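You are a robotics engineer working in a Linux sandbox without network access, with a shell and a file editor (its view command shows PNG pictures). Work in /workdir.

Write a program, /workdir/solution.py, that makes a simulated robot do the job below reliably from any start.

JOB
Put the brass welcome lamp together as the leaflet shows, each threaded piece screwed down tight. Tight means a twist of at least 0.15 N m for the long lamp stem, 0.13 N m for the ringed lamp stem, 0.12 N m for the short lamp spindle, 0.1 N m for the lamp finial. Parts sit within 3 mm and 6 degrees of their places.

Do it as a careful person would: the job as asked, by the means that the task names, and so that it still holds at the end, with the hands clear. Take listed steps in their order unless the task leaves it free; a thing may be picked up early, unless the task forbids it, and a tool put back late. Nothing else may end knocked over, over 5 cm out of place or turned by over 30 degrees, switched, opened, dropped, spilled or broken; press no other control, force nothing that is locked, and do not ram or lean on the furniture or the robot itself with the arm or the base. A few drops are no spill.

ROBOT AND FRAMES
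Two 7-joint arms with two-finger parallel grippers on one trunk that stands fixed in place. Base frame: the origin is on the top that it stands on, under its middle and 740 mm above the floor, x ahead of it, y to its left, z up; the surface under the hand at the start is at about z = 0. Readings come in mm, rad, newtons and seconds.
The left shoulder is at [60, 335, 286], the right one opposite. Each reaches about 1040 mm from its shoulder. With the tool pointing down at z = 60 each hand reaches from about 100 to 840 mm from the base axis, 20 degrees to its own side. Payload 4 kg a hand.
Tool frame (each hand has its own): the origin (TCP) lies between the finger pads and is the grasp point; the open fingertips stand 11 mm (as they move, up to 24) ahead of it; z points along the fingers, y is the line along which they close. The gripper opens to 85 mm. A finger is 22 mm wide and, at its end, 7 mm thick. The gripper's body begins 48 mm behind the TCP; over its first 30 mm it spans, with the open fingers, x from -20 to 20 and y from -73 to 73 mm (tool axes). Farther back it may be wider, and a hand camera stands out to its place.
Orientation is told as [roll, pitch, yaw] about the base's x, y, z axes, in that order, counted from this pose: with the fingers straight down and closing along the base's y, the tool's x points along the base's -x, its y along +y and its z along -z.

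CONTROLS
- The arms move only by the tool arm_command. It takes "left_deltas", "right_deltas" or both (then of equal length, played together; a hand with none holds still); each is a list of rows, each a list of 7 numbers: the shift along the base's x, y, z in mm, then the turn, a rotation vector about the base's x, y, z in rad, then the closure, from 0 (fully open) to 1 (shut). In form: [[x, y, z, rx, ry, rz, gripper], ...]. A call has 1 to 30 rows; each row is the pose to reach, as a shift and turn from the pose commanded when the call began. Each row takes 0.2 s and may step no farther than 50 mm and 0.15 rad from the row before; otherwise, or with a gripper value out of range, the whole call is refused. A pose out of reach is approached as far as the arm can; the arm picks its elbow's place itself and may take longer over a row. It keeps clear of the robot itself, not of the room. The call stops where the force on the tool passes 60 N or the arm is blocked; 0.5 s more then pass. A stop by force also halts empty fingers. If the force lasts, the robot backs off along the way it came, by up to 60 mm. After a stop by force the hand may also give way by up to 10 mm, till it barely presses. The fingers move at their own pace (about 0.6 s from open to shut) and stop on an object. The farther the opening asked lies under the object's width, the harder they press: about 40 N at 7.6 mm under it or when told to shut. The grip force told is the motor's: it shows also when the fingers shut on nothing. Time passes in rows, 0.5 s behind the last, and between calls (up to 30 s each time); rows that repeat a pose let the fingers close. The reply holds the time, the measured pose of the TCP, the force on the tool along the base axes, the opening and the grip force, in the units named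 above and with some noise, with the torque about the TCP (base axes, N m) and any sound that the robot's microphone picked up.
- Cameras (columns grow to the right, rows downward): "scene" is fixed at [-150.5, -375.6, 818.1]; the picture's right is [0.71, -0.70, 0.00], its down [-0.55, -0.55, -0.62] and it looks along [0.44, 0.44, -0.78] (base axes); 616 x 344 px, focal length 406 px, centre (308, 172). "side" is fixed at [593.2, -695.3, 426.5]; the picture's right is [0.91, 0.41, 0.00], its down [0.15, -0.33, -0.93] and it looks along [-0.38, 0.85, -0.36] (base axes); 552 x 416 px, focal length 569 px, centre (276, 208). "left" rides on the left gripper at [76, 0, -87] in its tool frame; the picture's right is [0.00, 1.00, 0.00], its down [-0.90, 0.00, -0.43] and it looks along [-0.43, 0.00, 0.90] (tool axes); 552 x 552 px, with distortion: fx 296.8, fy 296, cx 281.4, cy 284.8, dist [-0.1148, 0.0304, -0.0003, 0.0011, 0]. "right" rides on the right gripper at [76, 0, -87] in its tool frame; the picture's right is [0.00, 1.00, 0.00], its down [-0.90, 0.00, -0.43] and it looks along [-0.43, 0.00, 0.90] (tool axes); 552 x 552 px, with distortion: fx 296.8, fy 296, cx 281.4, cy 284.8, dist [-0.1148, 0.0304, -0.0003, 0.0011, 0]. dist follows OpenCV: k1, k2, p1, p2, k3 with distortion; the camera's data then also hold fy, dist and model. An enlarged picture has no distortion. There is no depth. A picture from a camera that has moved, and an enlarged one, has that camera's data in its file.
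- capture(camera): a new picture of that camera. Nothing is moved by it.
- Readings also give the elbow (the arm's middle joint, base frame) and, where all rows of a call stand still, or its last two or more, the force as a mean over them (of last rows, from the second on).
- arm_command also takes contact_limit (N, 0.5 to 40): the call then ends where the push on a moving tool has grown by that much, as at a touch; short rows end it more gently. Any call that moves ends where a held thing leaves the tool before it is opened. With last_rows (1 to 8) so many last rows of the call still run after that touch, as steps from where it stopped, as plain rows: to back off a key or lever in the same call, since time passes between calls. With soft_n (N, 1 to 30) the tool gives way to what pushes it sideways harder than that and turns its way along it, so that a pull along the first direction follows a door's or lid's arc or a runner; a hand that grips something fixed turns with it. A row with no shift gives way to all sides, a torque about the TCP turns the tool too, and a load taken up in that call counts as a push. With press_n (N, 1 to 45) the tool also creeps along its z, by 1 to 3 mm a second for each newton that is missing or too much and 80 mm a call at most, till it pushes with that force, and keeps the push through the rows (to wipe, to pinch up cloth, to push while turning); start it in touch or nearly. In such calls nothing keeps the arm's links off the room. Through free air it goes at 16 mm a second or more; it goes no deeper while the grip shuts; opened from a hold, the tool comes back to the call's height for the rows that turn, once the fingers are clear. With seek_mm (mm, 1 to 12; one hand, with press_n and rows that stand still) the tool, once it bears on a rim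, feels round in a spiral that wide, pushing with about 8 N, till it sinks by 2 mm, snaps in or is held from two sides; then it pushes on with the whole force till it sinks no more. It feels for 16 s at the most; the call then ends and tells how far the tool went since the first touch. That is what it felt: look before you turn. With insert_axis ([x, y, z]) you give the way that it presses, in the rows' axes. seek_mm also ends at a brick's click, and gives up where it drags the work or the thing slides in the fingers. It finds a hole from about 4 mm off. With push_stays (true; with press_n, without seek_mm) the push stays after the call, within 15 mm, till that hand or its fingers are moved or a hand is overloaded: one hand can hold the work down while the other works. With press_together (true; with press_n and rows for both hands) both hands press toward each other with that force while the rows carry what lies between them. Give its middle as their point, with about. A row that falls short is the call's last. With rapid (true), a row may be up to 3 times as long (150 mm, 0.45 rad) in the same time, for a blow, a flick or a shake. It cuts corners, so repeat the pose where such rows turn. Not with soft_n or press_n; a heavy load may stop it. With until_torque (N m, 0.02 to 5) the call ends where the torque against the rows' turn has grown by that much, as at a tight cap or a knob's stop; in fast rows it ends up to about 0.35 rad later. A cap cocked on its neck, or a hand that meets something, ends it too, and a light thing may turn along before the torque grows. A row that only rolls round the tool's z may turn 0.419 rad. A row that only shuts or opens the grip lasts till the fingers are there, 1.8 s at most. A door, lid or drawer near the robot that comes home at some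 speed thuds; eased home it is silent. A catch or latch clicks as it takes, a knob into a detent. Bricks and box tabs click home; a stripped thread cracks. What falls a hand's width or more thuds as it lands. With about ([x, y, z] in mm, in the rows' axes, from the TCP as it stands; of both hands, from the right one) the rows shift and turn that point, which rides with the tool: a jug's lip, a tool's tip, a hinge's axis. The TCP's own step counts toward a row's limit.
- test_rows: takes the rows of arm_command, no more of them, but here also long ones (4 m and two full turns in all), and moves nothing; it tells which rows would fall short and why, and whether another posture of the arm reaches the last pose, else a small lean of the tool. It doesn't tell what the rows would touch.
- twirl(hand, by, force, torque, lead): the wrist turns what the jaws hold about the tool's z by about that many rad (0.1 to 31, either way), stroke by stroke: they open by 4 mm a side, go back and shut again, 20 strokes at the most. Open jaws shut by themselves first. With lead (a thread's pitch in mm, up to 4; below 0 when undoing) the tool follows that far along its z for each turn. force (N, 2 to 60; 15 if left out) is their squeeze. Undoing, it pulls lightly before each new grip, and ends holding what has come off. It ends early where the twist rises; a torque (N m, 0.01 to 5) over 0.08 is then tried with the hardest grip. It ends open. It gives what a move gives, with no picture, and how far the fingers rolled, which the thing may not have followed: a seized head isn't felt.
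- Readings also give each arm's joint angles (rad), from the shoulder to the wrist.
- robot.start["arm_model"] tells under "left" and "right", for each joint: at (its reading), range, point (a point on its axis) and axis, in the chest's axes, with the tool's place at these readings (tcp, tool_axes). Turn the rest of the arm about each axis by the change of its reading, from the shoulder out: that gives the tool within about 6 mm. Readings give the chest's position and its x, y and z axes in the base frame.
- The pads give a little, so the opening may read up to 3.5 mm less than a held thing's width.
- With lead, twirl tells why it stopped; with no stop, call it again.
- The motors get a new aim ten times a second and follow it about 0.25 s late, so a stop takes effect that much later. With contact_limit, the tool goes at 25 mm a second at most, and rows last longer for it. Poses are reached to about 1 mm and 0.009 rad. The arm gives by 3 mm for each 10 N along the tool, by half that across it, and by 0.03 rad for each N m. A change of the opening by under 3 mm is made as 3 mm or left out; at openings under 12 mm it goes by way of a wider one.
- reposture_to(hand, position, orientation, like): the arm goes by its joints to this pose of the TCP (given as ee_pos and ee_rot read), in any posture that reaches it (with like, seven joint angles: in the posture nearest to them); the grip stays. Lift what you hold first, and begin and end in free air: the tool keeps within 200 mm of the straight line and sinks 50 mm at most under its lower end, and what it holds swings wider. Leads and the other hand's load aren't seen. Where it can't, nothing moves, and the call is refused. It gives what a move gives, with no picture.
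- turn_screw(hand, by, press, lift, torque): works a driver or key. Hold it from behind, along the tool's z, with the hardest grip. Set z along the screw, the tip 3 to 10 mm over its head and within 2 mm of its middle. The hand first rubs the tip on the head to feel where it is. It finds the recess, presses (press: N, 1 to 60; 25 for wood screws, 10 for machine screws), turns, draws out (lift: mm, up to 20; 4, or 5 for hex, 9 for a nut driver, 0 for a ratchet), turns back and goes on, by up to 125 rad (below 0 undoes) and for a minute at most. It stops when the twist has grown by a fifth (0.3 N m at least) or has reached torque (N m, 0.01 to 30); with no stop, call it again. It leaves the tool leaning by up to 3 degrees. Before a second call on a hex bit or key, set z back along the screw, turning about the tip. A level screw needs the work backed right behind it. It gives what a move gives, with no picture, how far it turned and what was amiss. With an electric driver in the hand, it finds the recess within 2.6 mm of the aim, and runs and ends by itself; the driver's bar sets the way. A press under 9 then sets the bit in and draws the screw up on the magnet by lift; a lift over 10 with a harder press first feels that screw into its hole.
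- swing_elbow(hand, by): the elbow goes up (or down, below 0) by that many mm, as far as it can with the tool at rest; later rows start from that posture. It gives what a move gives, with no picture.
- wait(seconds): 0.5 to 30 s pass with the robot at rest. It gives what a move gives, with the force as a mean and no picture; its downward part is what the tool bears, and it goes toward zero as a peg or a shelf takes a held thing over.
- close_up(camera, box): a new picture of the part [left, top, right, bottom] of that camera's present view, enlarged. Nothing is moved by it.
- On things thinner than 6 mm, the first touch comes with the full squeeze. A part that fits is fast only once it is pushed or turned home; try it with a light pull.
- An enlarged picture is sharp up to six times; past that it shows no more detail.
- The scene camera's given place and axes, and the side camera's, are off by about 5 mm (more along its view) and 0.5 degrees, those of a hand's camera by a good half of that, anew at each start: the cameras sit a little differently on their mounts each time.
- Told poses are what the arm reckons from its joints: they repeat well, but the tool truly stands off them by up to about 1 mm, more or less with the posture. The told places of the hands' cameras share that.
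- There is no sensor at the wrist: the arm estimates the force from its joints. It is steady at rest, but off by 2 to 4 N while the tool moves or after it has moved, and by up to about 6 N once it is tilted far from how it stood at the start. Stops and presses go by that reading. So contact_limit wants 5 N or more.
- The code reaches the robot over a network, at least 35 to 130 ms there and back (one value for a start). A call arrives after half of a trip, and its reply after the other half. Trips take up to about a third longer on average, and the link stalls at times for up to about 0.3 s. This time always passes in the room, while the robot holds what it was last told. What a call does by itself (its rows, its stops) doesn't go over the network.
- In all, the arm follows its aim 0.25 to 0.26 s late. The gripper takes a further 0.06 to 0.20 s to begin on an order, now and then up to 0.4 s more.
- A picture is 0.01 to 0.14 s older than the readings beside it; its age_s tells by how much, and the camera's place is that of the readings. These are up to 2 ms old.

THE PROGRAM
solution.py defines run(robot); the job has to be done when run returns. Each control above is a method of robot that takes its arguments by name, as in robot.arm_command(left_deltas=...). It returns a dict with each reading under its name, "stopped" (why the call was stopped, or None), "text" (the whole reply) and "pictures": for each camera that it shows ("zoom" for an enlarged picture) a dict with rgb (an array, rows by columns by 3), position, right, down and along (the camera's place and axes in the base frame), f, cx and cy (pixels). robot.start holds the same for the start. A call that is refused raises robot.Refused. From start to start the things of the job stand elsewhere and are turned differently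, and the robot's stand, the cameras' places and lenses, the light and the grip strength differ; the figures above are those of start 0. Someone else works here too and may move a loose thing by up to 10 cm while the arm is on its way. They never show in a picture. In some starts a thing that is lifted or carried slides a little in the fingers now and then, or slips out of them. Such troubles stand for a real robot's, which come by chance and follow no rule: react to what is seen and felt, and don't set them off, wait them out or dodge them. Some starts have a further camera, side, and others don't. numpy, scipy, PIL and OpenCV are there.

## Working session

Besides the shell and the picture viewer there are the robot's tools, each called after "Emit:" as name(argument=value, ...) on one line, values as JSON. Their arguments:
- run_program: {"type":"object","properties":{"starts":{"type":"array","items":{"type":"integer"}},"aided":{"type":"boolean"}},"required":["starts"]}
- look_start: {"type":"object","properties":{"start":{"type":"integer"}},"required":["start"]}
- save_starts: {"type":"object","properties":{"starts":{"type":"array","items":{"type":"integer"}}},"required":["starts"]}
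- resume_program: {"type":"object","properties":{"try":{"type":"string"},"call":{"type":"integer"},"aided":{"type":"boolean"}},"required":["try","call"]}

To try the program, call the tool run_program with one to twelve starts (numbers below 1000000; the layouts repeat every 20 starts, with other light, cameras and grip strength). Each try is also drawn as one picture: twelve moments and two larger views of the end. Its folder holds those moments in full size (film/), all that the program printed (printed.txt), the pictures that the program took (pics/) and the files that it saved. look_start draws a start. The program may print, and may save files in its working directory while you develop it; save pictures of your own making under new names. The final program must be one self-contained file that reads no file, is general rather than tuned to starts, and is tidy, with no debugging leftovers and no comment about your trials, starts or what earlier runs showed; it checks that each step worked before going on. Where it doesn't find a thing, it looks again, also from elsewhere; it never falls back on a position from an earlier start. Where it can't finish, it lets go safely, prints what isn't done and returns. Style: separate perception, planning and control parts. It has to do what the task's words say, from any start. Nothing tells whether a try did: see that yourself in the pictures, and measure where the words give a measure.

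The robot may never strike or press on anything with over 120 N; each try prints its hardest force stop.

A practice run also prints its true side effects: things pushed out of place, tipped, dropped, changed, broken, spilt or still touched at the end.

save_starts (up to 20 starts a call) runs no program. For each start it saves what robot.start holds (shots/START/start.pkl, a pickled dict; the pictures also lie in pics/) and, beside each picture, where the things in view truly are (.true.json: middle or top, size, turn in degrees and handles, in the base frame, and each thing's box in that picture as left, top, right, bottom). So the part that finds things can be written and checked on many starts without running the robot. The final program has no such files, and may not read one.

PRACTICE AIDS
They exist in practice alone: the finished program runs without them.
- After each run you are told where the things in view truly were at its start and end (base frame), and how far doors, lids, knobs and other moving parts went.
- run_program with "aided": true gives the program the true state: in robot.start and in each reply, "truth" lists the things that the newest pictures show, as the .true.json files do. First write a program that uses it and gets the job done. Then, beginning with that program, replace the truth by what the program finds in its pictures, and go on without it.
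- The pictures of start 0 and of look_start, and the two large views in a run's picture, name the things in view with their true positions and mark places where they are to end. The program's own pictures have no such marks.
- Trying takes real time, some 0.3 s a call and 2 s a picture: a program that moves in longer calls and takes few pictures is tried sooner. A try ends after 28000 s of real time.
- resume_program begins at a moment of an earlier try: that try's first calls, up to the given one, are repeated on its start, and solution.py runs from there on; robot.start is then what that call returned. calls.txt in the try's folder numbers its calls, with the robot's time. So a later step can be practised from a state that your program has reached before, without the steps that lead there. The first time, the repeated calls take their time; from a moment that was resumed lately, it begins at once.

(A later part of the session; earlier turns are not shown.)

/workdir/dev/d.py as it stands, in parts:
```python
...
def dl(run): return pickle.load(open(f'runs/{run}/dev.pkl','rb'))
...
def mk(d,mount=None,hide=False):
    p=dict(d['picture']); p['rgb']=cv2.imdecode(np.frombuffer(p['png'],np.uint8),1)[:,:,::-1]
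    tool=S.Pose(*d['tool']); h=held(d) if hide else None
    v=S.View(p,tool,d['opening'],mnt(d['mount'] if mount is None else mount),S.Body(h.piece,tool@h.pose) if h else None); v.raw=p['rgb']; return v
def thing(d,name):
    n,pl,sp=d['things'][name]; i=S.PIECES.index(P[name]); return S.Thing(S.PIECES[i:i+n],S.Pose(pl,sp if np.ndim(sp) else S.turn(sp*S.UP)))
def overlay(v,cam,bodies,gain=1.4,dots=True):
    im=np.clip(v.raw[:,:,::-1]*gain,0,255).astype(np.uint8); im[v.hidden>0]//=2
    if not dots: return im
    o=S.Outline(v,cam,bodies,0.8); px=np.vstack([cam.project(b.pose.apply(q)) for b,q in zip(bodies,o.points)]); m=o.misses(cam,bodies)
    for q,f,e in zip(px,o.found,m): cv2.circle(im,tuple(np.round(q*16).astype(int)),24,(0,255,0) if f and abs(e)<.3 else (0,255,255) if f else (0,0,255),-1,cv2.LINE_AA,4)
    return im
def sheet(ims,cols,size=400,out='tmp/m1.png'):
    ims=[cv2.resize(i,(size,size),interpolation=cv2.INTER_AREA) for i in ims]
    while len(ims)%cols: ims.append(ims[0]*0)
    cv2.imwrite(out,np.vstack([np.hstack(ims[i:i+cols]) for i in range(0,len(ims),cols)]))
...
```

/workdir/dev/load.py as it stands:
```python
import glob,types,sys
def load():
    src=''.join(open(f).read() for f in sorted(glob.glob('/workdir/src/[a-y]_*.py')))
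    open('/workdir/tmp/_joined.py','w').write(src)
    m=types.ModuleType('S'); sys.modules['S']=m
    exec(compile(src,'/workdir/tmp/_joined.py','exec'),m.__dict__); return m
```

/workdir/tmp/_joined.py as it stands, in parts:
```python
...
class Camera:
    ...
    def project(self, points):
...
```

```bash
cd /workdir; cat > tmp/t6.py <<'E'
import sys; sys.path.insert(0,'dev')
from d import *
ims=[]
for r in ('023_start20','023_start23','023_start28','023_start45'):
    D=dl(r); V=D['views']
    ins=[i for i,d in enumerate(V) if d['tag'].endswith('inspect')]
    sel=ins[-2:]
    # a wide view cropped round the lamp
    k=[i for i,d in enumerate(V) if d['tag'].endswith('look_around') and 'dist' in d['picture']][-1 if r[-2:]=='20' else 9:]
    for i in sel: ims.append(overlay(mk(V[i]),None,None,dots=False))
    best=None
    for i in [i for i,d in enumerate(V) if i>ins[-1]-12 and 'dist' in d['picture'] and np.any(d['picture']['dist'])]:
        v=mk(V[i]); c=v.camera.project(thing(V[i],'lamp foot').place+50*S.UP); s=np.linalg.norm(c-276)
        if i>ins[-1] and (best is None or s<best[0]): best=(s,v,c)
    if best:
        _,v,c=best; c=c.astype(int); ims.append(np.ascontiguousarray(overlay(v,None,None,dots=False)[max(c[1]-70,0):c[1]+70,max(c[0]-70,0):c[0]+70]))
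    else: ims.append(ims[-1]*0)
sheet(ims,6,220)
E
python3 tmp/t6.py; grep -A22 "FORCED DROP lamp oil" runs/023_start20/printed.txt | cut -c1-180
```

```text
FORCED DROP lamp oil bowl [290.0, 30.0, 212.0] lamp gap 0
Setback: the lamp oil bowl has slipped out of the hand
[637 v79] look_around strays [[299.0, 34.0], [185.0, 33.0]]
[662 v85] study [299.0, 34.0, 10.0] -> missing ['lamp foot']
[688 v91] study [185.0, 33.0, 10.0] -> missing ['lamp foot']
[690 v93] look_around strays [[271.0, 41.0]]
[710 v95] swing True left lean 0.00 q [0.63, 0.12, -0.34, 2.17, 0.05, 0.87, -0.05]
[719 v99] study [271.0, 41.0, 10.0] -> missing ['lamp foot']
[722 v102] look_around strays [[262.0, 30.0]]
[725 v105] look_around strays [[261.0, 34.0]]
[737 v106] look_around strays [[301.0, 36.0], [185.0, 26.0]]
[743 v106] swing True right lean 0.00 q [1.19, 0.14, -0.06, 1.67, 0.01, 1.34, -1.25]
[743 v108] look_around strays [[268.0, 27.0]]
[745 v111] look_around strays [[263.0, 27.0]]
[748 v114] look_around strays [[262.0, 22.0]]
[760 v115] look_around strays [[269.0, 21.0]]
[765 v115] swing True left lean 0.00 q [0.0, -0.17, 0.0, 1.87, 0.0, 1.44, 0.0]
[765 v117] look_around strays [[184.0, 40.0]]
[765 v117] search FELL lamp oil bowl truth None None mine ON LAMP
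DEV seat [-0.386 -1.589 37.588  0.006] 0.06 0.07 4
DEV seat [-0.64  -1.061 32.     0.   ] 0.0 0.0 0
[788 v119] swing True left lean 0.00 q [0.72, 0.35, -0.0, 1.63, 0.0, 1.16, -0.85]
DEV seat [ 0.186 -0.281 32.503  0.001] 0.04 0.04 3
```

View /workdir/tmp/m1.png

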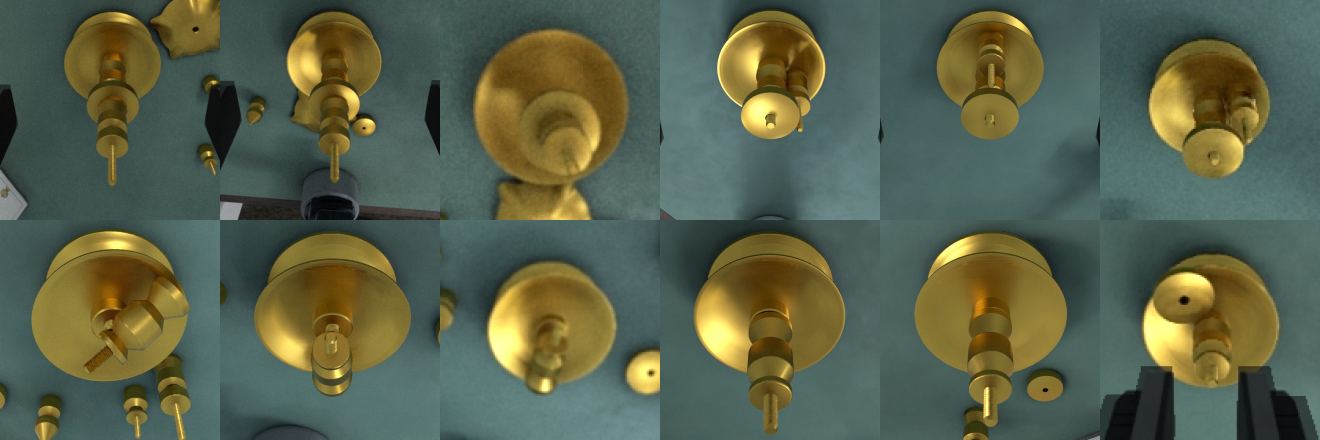

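```bash
cd /workdir && wc -l src/*.py && cat src/a_head.py src/b_see.py
```

```text
  222 src/a_head.py
  248 src/b_see.py
  208 src/c_scene.py
  361 src/d_plan.py
  201 src/f_arm.py
  223 src/g_bench.py
  349 src/h_job.py
 1812 total
"""Puts the brass welcome lamp together with a two-armed robot.

The file has four parts: the lamp's pieces as the leaflet shows them, perception (outlines in the
hand cameras), planning (reach and clearance) and control (the arms and the steps of the job).
Lengths are in mm, angles in rad, and places in the robot's base frame.
"""
import copy
import math
from dataclasses import dataclass, field, replace
from functools import lru_cache
from itertools import islice, product

import cv2
import numpy as np
from scipy.ndimage import map_coordinates, maximum_filter
from scipy.spatial.transform import Rotation

UP = np.array([0.0, 0.0, 1.0])


class Trouble(Exception):
    """A step did not work out; the text says how."""


class Drop(Trouble):
    """A piece has left the hand."""

    def __init__(self, load):
        super().__init__(f"the {load.piece.name} has slipped out of the hand")
        self.load = load


def wrap(angle):
    return (angle + math.pi) % (2 * math.pi) - math.pi


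def turn(vector):
    """The rotation matrix of a rotation vector."""
    return cv2.Rodrigues(np.asarray(vector, float))[0]


def heading(angle):
    return np.array([math.cos(angle), math.sin(angle), 0.0])


def at_height(point, z):
    return np.array([point[0], point[1], z], float)


def gap(a, b):
    """The distance between two places as seen from above."""
    return math.hypot(a[0] - b[0], a[1] - b[1])


@dataclass(frozen=True)
class Pose:
    """A frame: its origin, and its axes as columns."""
    origin: np.ndarray
    axes: np.ndarray = field(default_factory=lambda: np.eye(3))

    @property
    def lean(self):
        """The angle between its z axis and the vertical."""
        return math.acos(min(abs(self.axes[2, 2]), 1.0))

    def apply(self, points):
        return np.asarray(points, float) @ self.axes.T + self.origin

    def local(self, points):
        return (np.asarray(points, float) - self.origin) @ self.axes

    def inverse(self):
        return Pose(-self.origin @ self.axes, self.axes.T)

    def shifted(self, shift):
        return Pose(self.origin + shift, self.axes)

    def __matmul__(self, other):
        return Pose(self.apply(other.origin), self.axes @ other.axes)


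def nudge(values):
    """The pose of a shift and a rotation vector."""
    return Pose(np.array(values[:3], float), turn(values[3:]))


# --------------------------------------------------------------------------------------------------
# The lamp's pieces
# --------------------------------------------------------------------------------------------------

@dataclass(frozen=True, eq=False)
class Piece:
    """A turned brass piece. Its profile runs from the bottom up as (radius, height) pairs."""
    name: str
    profile: tuple
    shoulder: float         # height of the face that the next piece sits on
    grip_width: float
    waist: float            # height at which the pads bear on it
    lead: float = 0.0       # pitch of the thread that it is screwed onto; 0 if it only slips on
    twist: float = 0.0      # N m from which it counts as tight
    spouts: float = 0.0     # how far its five spouts stand out from the rim
    reversible: bool = False

    @property
    def radius(self):
        return max(r for r, _ in self.profile) + self.spouts

    @property
    def height(self):
        return max(z for _, z in self.profile)


FOOT = Piece("lamp foot",
             ((54.1, 0), (54.7, 6.2), (46, 9), (35, 19), (19, 27), (14.6, 30), (14.6, 35), (4.9, 35), (4.9, 58.5),
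              (3.8, 60)),
             35, 10, 49)
DISH = Piece("lamp drip dish",
             ((14.5, 0), (57.2, 7.7), (58.2, 10.8), (14.5, 4), (14.5, 16)),
             16, 29, 16.5)
LONG_STEM = Piece("long lamp stem",
                  ((15.8, 0), (15.9, 5.9), (8.5, 17.6), (14.8, 25.3), (14.9, 42.1), (7.8, 50.5), (12.9, 55.2),
                   (12.7, 59), (3.9, 59), (3.9, 78.5), (3.1, 80)),
                  59, 29.6, 30, lead=1.5, twist=0.15)
WIDE_COLLAR = Piece("wide lamp collar",
                    ((6, 0), (24.9, 1.3), (25.1, 10.5), (6, 12)),
                    12, 50, 8, reversible=True)
RINGED_STEM = Piece("ringed lamp stem",
                    ((13.6, 0), (13.9, 4.9), (9.8, 13.9), (12.7, 17.1), (12.8, 29.3), (8, 32), (8, 35), (12.8, 38.5),
                     (12.7, 48), (3, 48), (3, 78.8), (2.2, 80)),
                    48, 26, 28, lead=1.25, twist=0.13)
BOWL = Piece("lamp oil bowl",
             ((25, 0), (43.1, 15.7), (43.1, 16.2), (11.5, 4), (11.5, 23)),
             23, 24, 19, spouts=11)
SPINDLE = Piece("short lamp spindle",
                ((11.9, 0), (11.8, 15.9), (7, 21), (7, 24), (9.8, 26.7), (10.1, 29), (2.45, 29), (2.5, 47.8), (1.6, 49)),
                29, 24, 15, lead=1.0, twist=0.12)
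SMALL_COLLAR = Piece("small lamp collar",
                     ((4, 0), (17.9, 1.4), (18, 9.5), (4, 11)),
                     11, 36, 8, reversible=True)
FINIAL = Piece("lamp finial",
               ((10.9, 0), (10.9, 14), (6.9, 17.8), (11.6, 25.1), (10.9, 32), (1.1, 47)),
               47, 23.5, 15, lead=0.8, twist=0.10)
PIECES = (FOOT, DISH, LONG_STEM, WIDE_COLLAR, RINGED_STEM, BOWL, SPINDLE, SMALL_COLLAR, FINIAL)


def seat_height(piece):
    """The height of the piece's bottom in the finished lamp."""
    return float(sum(lower.shoulder for lower in PIECES[:PIECES.index(piece)]))


RING_ANGLES = np.linspace(0, 2 * math.pi, 120, endpoint=False)


@lru_cache(maxsize=None)
def piece_rings(piece):
    """The circles of the piece's profile in its own frame: rings by angles by xyz."""
    r, z = np.array(piece.profile, float).T
    radii = r[:, None] + piece.spouts * np.outer(r > r.max() - 1, np.maximum(np.cos(5 * RING_ANGLES), 0) ** 2)
    return np.stack([radii * np.cos(RING_ANGLES), radii * np.sin(RING_ANGLES), z[:, None] + 0 * radii], -1)


@dataclass(frozen=True)
class Body:
    """A piece in a pose; the origin is the middle of its bottom."""
    piece: Piece
    pose: Pose

    @property
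    def origin(self):
        return self.pose.origin

    @property
    def waist(self):
        return self.pose.apply(self.piece.waist * UP)

    def rings(self):
        return self.pose.apply(piece_rings(self.piece))


@dataclass(frozen=True)
class Thing:
    """What rests on the table as one: a loose piece, or the lamp as far as it is built."""
    pieces: tuple           # from the bottom up
    pose: Pose = Pose(np.zeros(3))

    @property
    def place(self):
        return self.pose.origin

    @property
    def bodies(self):
        seats = np.cumsum([0] + [piece.shoulder for piece in self.pieces[:-1]])
        return [Body(piece, self.pose @ Pose(seat * UP)) for piece, seat in zip(self.pieces, seats)]

    @property
    def top(self):
        return self.bodies[-1]

    @property
    def height(self):
        """Of its highest point over the table."""
        return max(body.rings()[..., 2].max() for body in self.bodies)

    @property
    def upright(self):
        return self.pose.axes[2, 2] > math.cos(0.05) and abs(self.place[2]) < 2.5

    def moved(self, values):
        """The thing shifted, and turned about its origin by a rotation vector."""
        return Thing(self.pieces, Pose(self.place + values[:3], turn(values[3:6]) @ self.pose.axes))

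    def readings(self):
        """The poses that look like this one, the more upright first: a collar is alike on both faces."""
        piece = self.pieces[0]
        flipped = Thing(self.pieces, self.pose @ Pose(piece.height * UP, turn((math.pi, 0, 0))))
        return sorted([self, flipped] if piece.reversible else [self], key=lambda thing: -thing.pose.axes[2, 2])

    def standing(self, place=None):
        """The thing upright on the table: at the place, or under where its top is."""
        place = self.top.pose.apply(self.pieces[-1].height * UP) if place is None else place
        spin = math.atan2(self.pose.axes[1, 0], self.pose.axes[0, 0])
        return Thing(self.pieces, Pose(at_height(place, 0), turn(spin * UP)))


# --------------------------------------------------------------------------------------------------
# Perception
# --------------------------------------------------------------------------------------------------

PICTURE_SIZE = 552
BRASS_LEVEL = 0.08          # (red - blue) / sum: brass lies above this, the table and the hands below
EDGE_NOISE = 0.25


def fingertip_reach(opening):
    """How far the fingertips stand ahead of the grasp point."""
    return float(np.interp(opening, (0, 17, 25, 38, 51, 68, 85), (23.9, 24.1, 23.8, 22.6, 20.7, 16.7, 11)))


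def hand_boxes(opening):
    """The fingers and the palm as boxes (x from, to, y from, to, z from, to) in the tool frame."""
    half, tip = opening / 2, fingertip_reach(opening)
    finger = ((-11, 11, half, half + 8, tip - 14, tip), (-11, 11, half, half + 15, tip - 42, tip - 14),
              (-20, 20, half, half + 35, -58, tip - 42))
    mirrored = tuple((x0, x1, -y1, -y0, z0, z1) for x0, x1, y0, y1, z0, z1 in finger)
    return finger + mirrored + ((-20, 20, -73, 73, -78, -58),)


def box_corners(box):
    return np.array([(x, y, z) for x in box[0:2] for y in box[2:4] for z in box[4:6]], float)


@dataclass(frozen=True)
class Camera:
    """A camera's lens and its pose, whose axes are the picture's right, down and along."""
    pose: Pose
    focal: np.ndarray
    centre: np.ndarray
    distortion: np.ndarray

    @staticmethod
    def of(picture):
        axes = np.array([picture["right"], picture["down"], picture["along"]], float).T
        return Camera(Pose(np.array(picture["position"], float), axes),
                      np.array([picture["f"], picture.get("fy", picture["f"])], float),
                      np.array([picture["cx"], picture["cy"]], float),
                      np.array(picture.get("dist", np.zeros(5)), float))

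    def at(self, pose):
        return replace(self, pose=pose)

    def project(self, points):
        local = self.pose.local(points)
        flat = np.clip(local[..., :2] / np.maximum(local[..., 2:], 1.0), -2, 2)
        x, y = flat[..., 0], flat[..., 1]
        k1, k2, p1, p2, k3 = self.distortion
        rr = x * x + y * y
        scale = 1 + rr * (k1 + rr * (k2 + rr * k3))
        bent = np.stack([x * scale + 2 * p1 * x * y + p2 * (rr + 2 * x * x),
                         y * scale + 2 * p2 * x * y + p1 * (rr + 2 * y * y)], -1)
        return bent * self.focal + self.centre

    def point_at(self, pixels, z):
        """Where the rays through the pixels meet the level plane at height z (NaN if they don't)."""
        bent = (np.asarray(pixels, float).reshape(-1, 1, 2) - self.centre) / self.focal
        flat = cv2.undistortPoints(bent, np.eye(3), self.distortion)[:, 0]
        rays = np.column_stack([flat, np.ones(len(flat))]) @ self.pose.axes.T
        fall = np.where(rays[:, 2] < -0.05, rays[:, 2], np.nan)
        return self.pose.origin + rays * ((z - self.pose.origin[2]) / fall)[:, None]

    def pixels_per_mm(self, point):
        return self.focal[0] / max(self.pose.local(point)[2], 1.0)


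def fill_hull(image, pixels, value=1):
    hull = cv2.convexHull(np.round(pixels.reshape(-1, 2) * 16).astype(np.int32))
    cv2.fillConvexPoly(image, hull, value, shift=4)


def draw(camera, bodies):
    """The pixels that the bodies cover."""
    mask = np.zeros((PICTURE_SIZE, PICTURE_SIZE), np.uint8)
    for body in bodies:
        rings = camera.project(body.rings())
        if body.piece.spouts:
            for ring in rings:
                cv2.fillPoly(mask, [np.round(ring * 16).astype(np.int32)], 1, shift=4)
            rings = rings[:, np.cos(5 * RING_ANGLES) <= 0]
        for lower in range(len(rings) - 1):
            fill_hull(mask, rings[lower:lower + 2])
    return mask


def grown(mask, pixels):
    return cv2.dilate(mask.astype(np.uint8), cv2.getStructuringElement(cv2.MORPH_ELLIPSE, (2 * pixels + 1,) * 2)) > 0


def sample(image, pixels, order=0, outside=0):
    return map_coordinates(image, [pixels[..., 1], pixels[..., 0]], order=order, cval=outside)


class View:
    """A picture from a hand's camera, whose mount is its pose in the tool frame."""

    def __init__(self, picture, tool, opening, mount, held=None):
        self.camera = Camera.of(picture).at(tool @ mount)
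        self.tool = tool
        self.rgb = cv2.GaussianBlur(picture["rgb"].astype(np.float32), (0, 0), 0.8)
        self.brassiness = (self.rgb[..., 0] - self.rgb[..., 2]) / (self.rgb.sum(2) + 6)
        self.shade = np.log(self.rgb.sum(2) + 20)
        self.hidden = draw(self.camera, [held] if held else [])
        for box in hand_boxes(opening):
            fill_hull(self.hidden, self.camera.project(tool.apply(box_corners(box))))

    def without(self, things):
        """The view with the things counted as hidden."""
        view = copy.copy(self)
        view.hidden = self.hidden | grown(draw(self.camera, [body for thing in things for body in thing.bodies]), 4)
        return view


def contour_points(body, eye):
    """Points where the piece's surface turns away from the eye, and the contour's direction there.

    Both are in the piece's own frame. They lie on its circles and on the flanks between them.
    """
    eye = body.pose.local(eye)
    profile = np.array(body.piece.profile, float)
    steps = np.diff(np.vstack([(0, profile[0, 1]), profile, (0, profile[-1, 1])]), axis=0)
    normals = np.column_stack([steps[:, 1], -steps[:, 0]])
    distance, bearing = math.hypot(eye[0], eye[1]), math.atan2(eye[1], eye[0])
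    rings = piece_rings(body.piece)
    along_rings = np.roll(rings, -1, 1) - np.roll(rings, 1, 1)
    points, directions = [], []
    for i, (r, z) in enumerate(profile):
        facing = normals[i:i + 2, :1] * (distance * np.cos(RING_ANGLES - bearing) - r) + normals[i:i + 2, 1:] * (eye[2] - z)
        stride = int(np.clip(round(24 / r), 1, 8))
        chosen = np.flatnonzero((facing[0] * facing[1] < 0) & (np.arange(len(RING_ANGLES)) % stride == 0))
        points.append(rings[i, chosen])
        directions.append(along_rings[i, chosen])
    for (r, z), step, (outward, upward) in zip(profile[:-1], steps[1:-1], normals[1:-1]):
        cosine = (r * outward - upward * (eye[2] - z)) / (outward * distance) if outward * distance else 2
        if abs(cosine) < 1 and not body.piece.spouts:
            shares = np.linspace(0, 1, int(np.linalg.norm(step) * distance / np.linalg.norm(eye)) + 2)[1:-1, None]
            for side in (-1, 1):
                radial = heading(bearing + side * math.acos(cosine))
                flank = step[0] * radial + step[1] * UP
                points.append(r * radial + z * UP + shares * flank)
                directions.append(np.tile(flank, (len(shares), 1)))
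    directions = np.vstack(directions)
    return np.vstack(points), directions / np.linalg.norm(directions, axis=1, keepdims=True)


class Outline:
    """The outline that some bodies should have in a view, and the brass edges found near it."""

    def __init__(self, view, camera, bodies, reach):
        mask = draw(camera, bodies)
        self.points, owners, pixels, normals = [], [], [], []
        for index, body in enumerate(bodies):
            points, directions = contour_points(body, camera.pose.origin)
            here = camera.project(body.pose.apply(points))
            along = camera.project(body.pose.apply(points + 0.05 * directions)) - here
            across = along[:, ::-1] * (1, -1) / np.maximum(np.linalg.norm(along, axis=1, keepdims=True), 1e-9)
            outward = sample(mask, here - 2 * across).astype(int) - sample(mask, here + 2 * across)
            clear = sum(sample(view.hidden, here + step * across, outside=1) for step in (-4, 0, 4)) == 0
            keep = (outward != 0) & clear
            self.points.append(points[keep])
            owners.append(np.full(keep.sum(), index))
            pixels.append(here[keep])
            normals.append(across[keep] * outward[keep, None])
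        self.owner, pixels, self.normals = np.concatenate(owners), np.vstack(pixels), np.vstack(normals)
        self.scale = np.array([camera.pixels_per_mm(body.pose.apply(body.piece.height / 2 * UP))
                               for body in bodies])[self.owner]
        self._find_edges(view, pixels, reach)

    def _find_edges(self, view, pixels, reach):
        """An edge is where the brass colour ends; a step in the shade tells its place more closely."""
        span = math.ceil(max(reach * self.scale.max(initial=1), 2)) + 3
        offsets = np.arange(-span, span + 1.0)
        lines = pixels[:, None] + offsets[:, None] * self.normals[:, None]
        colour, shade = (sample(image, lines, 1, np.nan) for image in (view.brassiness, view.shade))
        fading = np.nan_to_num(colour[:, :-4] - colour[:, 4:])
        step = np.nan_to_num(np.abs(shade[:, 1:-3] - shade[:, 3:-1]))
        strength = np.maximum(fading, 0) + np.clip(fading / 0.05, 0, 1) * step
        peaks = (strength[:, 1:-1] >= np.maximum(strength[:, :-2], strength[:, 2:])) & (strength[:, 1:-1] > 0.06)
        peaks &= (colour[:, 1:-5] > BRASS_LEVEL - 0.15) & (colour[:, 5:-1] < BRASS_LEVEL + 0.03)
        best = np.argmax(peaks * strength[:, 1:-1] / (1 + (2 * offsets[3:-3] / span) ** 2), axis=1)
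        rows = np.arange(len(pixels))
        before, peak, after = (strength[rows, best + k] for k in range(3))
        fraction = 0.5 * (after - before) / np.maximum(2 * peak - before - after, 1e-6)
        self.found = peaks[rows, best]
        self.edges = pixels + (offsets[best + 3] + np.where(self.found, fraction, 0))[:, None] * self.normals
        self.backed = ~self.found & (colour[:, span:].min(axis=1) > BRASS_LEVEL)

    def misses(self, camera, bodies):
        """How far outside the found edges the bodies' outline runs, in mm, point by point."""
        pixels = np.vstack([camera.project(body.pose.apply(points)) for body, points in zip(bodies, self.points)])
        return ((pixels - self.edges) * self.normals).sum(1) / self.scale


@dataclass
class Fit:
    """The best values of a model, and how much of its outline the pictures bear out."""
    values: np.ndarray
    support: float      # share of the visible outline that lies on a brass edge
    agreement: float    # the same, leaving out where other brass lies behind the outline
    points: int         # how many of its points do
    matched: int        # how many points of all the bodies do

    @property
    def good(self):
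        return self.points >= 12 and self.support > 0.35 and self.agreement > 0.75


def fit_outlines(model, views, start, spread, reach=6.0, slack=0.5, only=None):
    """Fits model(values, view) -> (camera, bodies) to the brass edges in the views.

    start (0 where it is left out) and spread are what is known of the values beforehand, reach is
    how far off the outline may be at first, and slack how far in the end. With only, the body of
    that index alone judges the fit.
    """
    start, spread = np.pad(np.array(start, float), (0, len(spread) - len(start))), np.array(spread, float)
    values = start.copy()
    while reach > 0.3:
        outlines = [Outline(view, *model(values, view), reach) for view in views]

        def misses(guess):
            return np.concatenate([outline.misses(*model(guess, view))[outline.found]
                                   for outline, view in zip(outlines, views)])

        now = misses(values)
        slopes = np.column_stack([(misses(values + change) - now) * 100 for change in np.diag(spread / 100)])
        step = np.zeros(len(values))
        for _ in range(6):
            trust = 1 / (1 + ((now + slopes @ step) / (0.5 * reach)) ** 2) ** 2
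            weighted = slopes.T * trust / EDGE_NOISE ** 2
            step = -np.linalg.solve(weighted @ slopes + np.eye(len(values)), weighted @ now + (values - start) / spread)
        values = values + step * spread
        reach *= 0.7
    close, backed, owner = [], [], []
    for view in views:
        camera, bodies = model(values, view)
        outline = Outline(view, camera, bodies, 1.4 * slack)
        close.append(outline.found & (np.abs(outline.misses(camera, bodies)) < np.maximum(slack, 1.5 / outline.scale)))
        backed.append(outline.backed)
        owner.append(outline.owner)
    close, backed, owner = map(np.concatenate, (close, backed, owner))
    judged = np.ones(len(owner), bool) if only is None else owner == only
    points = int(close[judged].sum())
    return Fit(values, points / max(judged.sum(), 1), points / max((judged & ~backed).sum(), 1), points, int(close.sum()))
```

```bash
cd /workdir && cat src/c_scene.py
```

```text
# The table is mapped in square cells, each with the height from which the air above it is free.
# Where it hasn't been seen, something tall may stand on it or, out beside the robot, a wall.
CELL = 4.0
MAP_CORNER = np.array([-100.0, -700.0])
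CELLS = np.stack(np.meshgrid(np.arange(230), np.arange(350), indexing="ij"), -1) * CELL + MAP_CORNER
TALLEST = 280.0
UNSEEN = np.where(np.abs(CELLS[..., 1]) < 450, TALLEST, 1000.0)
LEAST_PATCH = 100.0         # square mm of brass that are worth a look


def table_pixels(view):
    """The pixels that have the colour which prevails on the table in front of the robot."""
    red, green, blue = cv2.split(cv2.GaussianBlur(view.rgb, (0, 0), 1.0))
    tints = [tint / (red + green + blue + 6) for tint in (red - blue, green - (red + blue) / 2)]
    middle = CELLS[55:130:2, 60:290:2].reshape(-1, 2)
    pixels = view.camera.project(np.column_stack([middle, np.zeros(len(middle))]))
    pixels = pixels[sample(view.hidden, pixels, outside=1) == 0]
    if len(pixels) < 50:
        return np.zeros(red.shape, bool)
    alike = [np.abs(tint - np.median(sample(tint, pixels))) < slack for tint, slack in zip(tints, (0.04, 0.024))]
    return (cv2.medianBlur((alike[0] & alike[1]).astype(np.uint8), 5) > 0) & (view.hidden == 0)


def free_heights(view, things):
    """For each cell, the lowest height through which the view shows the table or a known thing."""
    free = (table_pixels(view) | (view.without(things).hidden > view.hidden)).astype(np.uint8)
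    heights = UNSEEN.copy()
    for z in np.arange(TALLEST - 20, -1, -20):
        points = np.dstack([CELLS, np.full(CELLS.shape[:2], z)])
        local = view.camera.pose.local(points)
        in_front = np.abs(local[..., :2]).max(-1) < 1.3 * local[..., 2]
        heights[in_front & (sample(free, view.camera.project(points)) > 0)] = z
    return heights


def brass_patches(view):
    """The patches of brass that lie on the table, each with its place."""
    table = table_pixels(view)
    brass = (view.brassiness > BRASS_LEVEL + 0.03) & (view.hidden == 0)
    count, labels, stats, centres = cv2.connectedComponentsWithStats(brass.astype(np.uint8))
    for label in range(1, count):
        place = view.camera.point_at(centres[label], 10)[0]
        if np.isnan(place).any() or stats[label, cv2.CC_STAT_AREA] < LEAST_PATCH * view.camera.pixels_per_mm(place) ** 2:
            continue
        patch = labels == label
        surround = grown(patch, 6) & ~grown(patch, 3) & (view.hidden == 0)
        if table[surround].sum() > 0.4 * surround.sum():
            yield patch, place


def centroid(mask):
    moments = cv2.moments(mask.astype(np.uint8), binaryImage=True)
    return np.array([moments["m10"], moments["m01"]]) / max(moments["m00"], 1)


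def covered(view, thing):
    return draw(view.camera, thing.bodies) > view.hidden


def brass_share(view, thing):
    """How much of what the thing should cover in the view is brass."""
    shown = covered(view, thing)
    return np.count_nonzero(shown & (view.brassiness > BRASS_LEVEL)) / max(np.count_nonzero(shown), 1)


def overlap(first, second):
    return np.count_nonzero(first & second) / max(np.count_nonzero(first | second), 1)


def lay_over(view, patch, thing):
    """The thing shifted to where it covers the patch, and how well it then overlaps with it."""
    level = thing.height / 4
    target, here = view.camera.point_at(centroid(patch), level)[0], thing.bodies[0].waist
    for _ in range(3):
        thing = thing.moved([*(target - here)[:2], 0, 0, 0, 0])
        drawn = covered(view, thing)
        here = view.camera.point_at(centroid(drawn), level)[0]
        if not 0.25 < np.count_nonzero(drawn) / np.count_nonzero(patch) < 4 or np.isnan(here).any():
            return thing, 0.0
    return thing, overlap(drawn, patch)


def spins(thing):
    """The turns about the vertical from which to start a fit: only the bowl's spouts tell one."""
    return (0.0, 0.42, -0.42) if BOWL in thing.pieces and thing.pose.lean < 0.5 else (0.0,)


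def play(thing):
    """How far each piece that only slips on may sit off the lamp's axis, in x and in y."""
    return [0.5] * 2 * sum(not piece.lead for piece in thing.pieces[1:])


def with_play(thing, shifts):
    """The thing's bodies, with those that only slip on shifted off its axis."""
    pairs = iter(np.reshape(shifts, (-1, 2)))
    return [Body(body.piece, body.pose.shifted((*next(pairs), 0))) if index and not body.piece.lead else body
            for index, body in enumerate(thing.bodies)]


def locate(views, thing, doubt, reach=8.0):
    """The thing where the views show it, near where it was thought to be, and the fit.

    doubt tells how far its height and its lean may be off.
    """
    def model(values, view):
        return view.camera, with_play(thing.moved(values), values[6:])

    turning = 0.3 if BOWL in thing.pieces or thing.pose.lean > 0.05 else 1e-3
    spread = [10, 10, doubt[0], doubt[1], doubt[1], turning] + play(thing)
    slack = 0.5 if thing.upright and len(views) == 1 else 1.0
    fits = [fit_outlines(model, views, [0, 0, 0, 0, 0, spin], spread, reach, slack) for spin in spins(thing)]
    fit = max(fits, key=lambda each: each.support)
    return thing.moved(fit.values), fit


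def resting_poses(piece):
    """The piece standing, leaning and lying in all directions, each time touching the table."""
    tips = [np.zeros(3)] + [tilt * heading(angle) for tilt in (0.4, 1.0, math.pi / 2, 2.1) for angle in RING_ANGLES[::6]]
    for axes in map(turn, tips):
        yield Thing((piece,), Pose(-(piece_rings(piece) @ axes[2]).min() * UP, axes))


def patch_at(view, place):
    """The patch of brass that covers the most of the place in the view."""
    near = np.zeros(view.hidden.shape, np.uint8)
    fill_hull(near, view.camera.project([place + 25 * heading(angle) for angle in RING_ANGLES[::6]]))
    brass = (view.brassiness > BRASS_LEVEL) & (view.hidden == 0)
    labels = cv2.connectedComponents(brass.astype(np.uint8))[1]
    return brass & (labels == np.argmax(np.bincount(labels[brass & (near > 0)], minlength=1)))


def identify(views, place, pieces):
    """Which of the pieces rests at the place, in whatever pose, by views from several sides; or None."""
    patches = [patch_at(view, place) for view in views]
    areas = [patch.sum() / view.camera.pixels_per_mm(place) ** 2 for view, patch in zip(views, patches)]
    typical = np.argsort(areas)[len(views) // 2]
    if areas[typical] < LEAST_PATCH:
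        return None

    def match(thing):
        return np.mean([overlap(covered(view, thing), patch) for view, patch in zip(views, patches)])

    found = []
    for piece in pieces:
        laid = [lay_over(views[typical], patches[typical], thing) for thing in resting_poses(piece)]
        for guess in sorted((thing for thing, share in laid if share > 0.3), key=match, reverse=True)[:5]:
            thing, fit = locate(views, guess, (5.0, 0.3), 10.0)
            print("DEV identify", piece.name, round(match(guess), 2), round(match(thing), 2), round(fit.support, 2), round(fit.agreement, 2), fit.points, np.round(thing.place, 1), np.round(thing.pose.axes[:, 2], 2))
            if fit.good and fit.points > 150 and match(thing) > 0.5:
                found.append((fit.agreement + match(thing), thing))
    return max(found, key=lambda entry: entry[0])[1] if found else None


def find_mount(views, mount, thing):
    """A camera's true mount and the thing's place, from views of it from many sides; and the fit."""
    def estimate(values):
        return mount @ nudge(values[:6]), thing.moved([values[6], values[7], 0, 0, 0, values[8]])

    def model(values, view):
        refined, placed = estimate(values)
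        return view.camera.at(view.tool @ refined), with_play(placed, values[9:])

    spread = [3, 3, 4, 0.006, 0.006, 0.006, 10, 10, 0.3 if BOWL in thing.pieces else 1e-3] + play(thing)
    fit = fit_outlines(model, views, [], spread, 12.0)
    return *estimate(fit.values), fit


def find_hold(view, held):
    """How the piece sits in the hand (a Body in the tool frame), and the fit.

    One picture hardly tells a shift along the pads from one across them, so the piece is taken to
    have slid straight down unless that leaves its outline unexplained.
    """
    def model(values, _):
        return view.camera, [Body(held.piece, view.tool @ nudge(values) @ held.pose)]

    def best(spread):
        fits = []
        for slide in (0, 10, 20, 30, 40):
            fits.append(fit_outlines(model, [view], [*(-slide * held.pose.axes[:, 2]), 0, 0, 0], spread, 8.0))
            if fits[-1].good:
                break
        return max(fits, key=lambda each: each.agreement)

    straight, askew = best((0.2, 0.4, 5, 0.003, 0.004, 0.1)), best((2, 0.4, 5, 0.005, 0.15, 0.1))
    print("DEV hold", np.round(straight.values, 3), round(straight.agreement, 2), np.round(askew.values, 3), round(askew.agreement, 2))
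    fit = straight if straight.good and straight.agreement > askew.agreement - 0.2 else askew
    return Body(held.piece, nudge(fit.values) @ held.pose), fit


def find_seating(view, lamp):
    """The lamp as the view shows it, how far its top piece stands above its seat and leans, and the fit."""
    def model(values, _):
        *below, top = with_play(lamp.moved(values), values[9:])
        pose = Pose(top.origin + values[6] * UP, turn((values[7], values[8], 0)) @ top.pose.axes)
        return view.camera, below + [Body(top.piece, pose)]

    spread = [4, 4, 0.3, 0.002, 0.002, 0.3 if BOWL in lamp.pieces else 1e-3, 4, 0.02, 0.02] + play(lamp)
    fits = []
    for rise in np.arange(0, 40, 8):
        fits += [fit_outlines(model, [view], [0, 0, 0, 0, 0, spin, rise], spread, 8.0, only=len(lamp.pieces) - 1)
                 for spin in spins(lamp)]
        if any(each.good for each in fits):
            break
    fit = max(fits, key=lambda each: (each.good, each.matched))
    return lamp.moved(fit.values).standing(), fit.values[6], math.hypot(*fit.values[7:9]), fit
```

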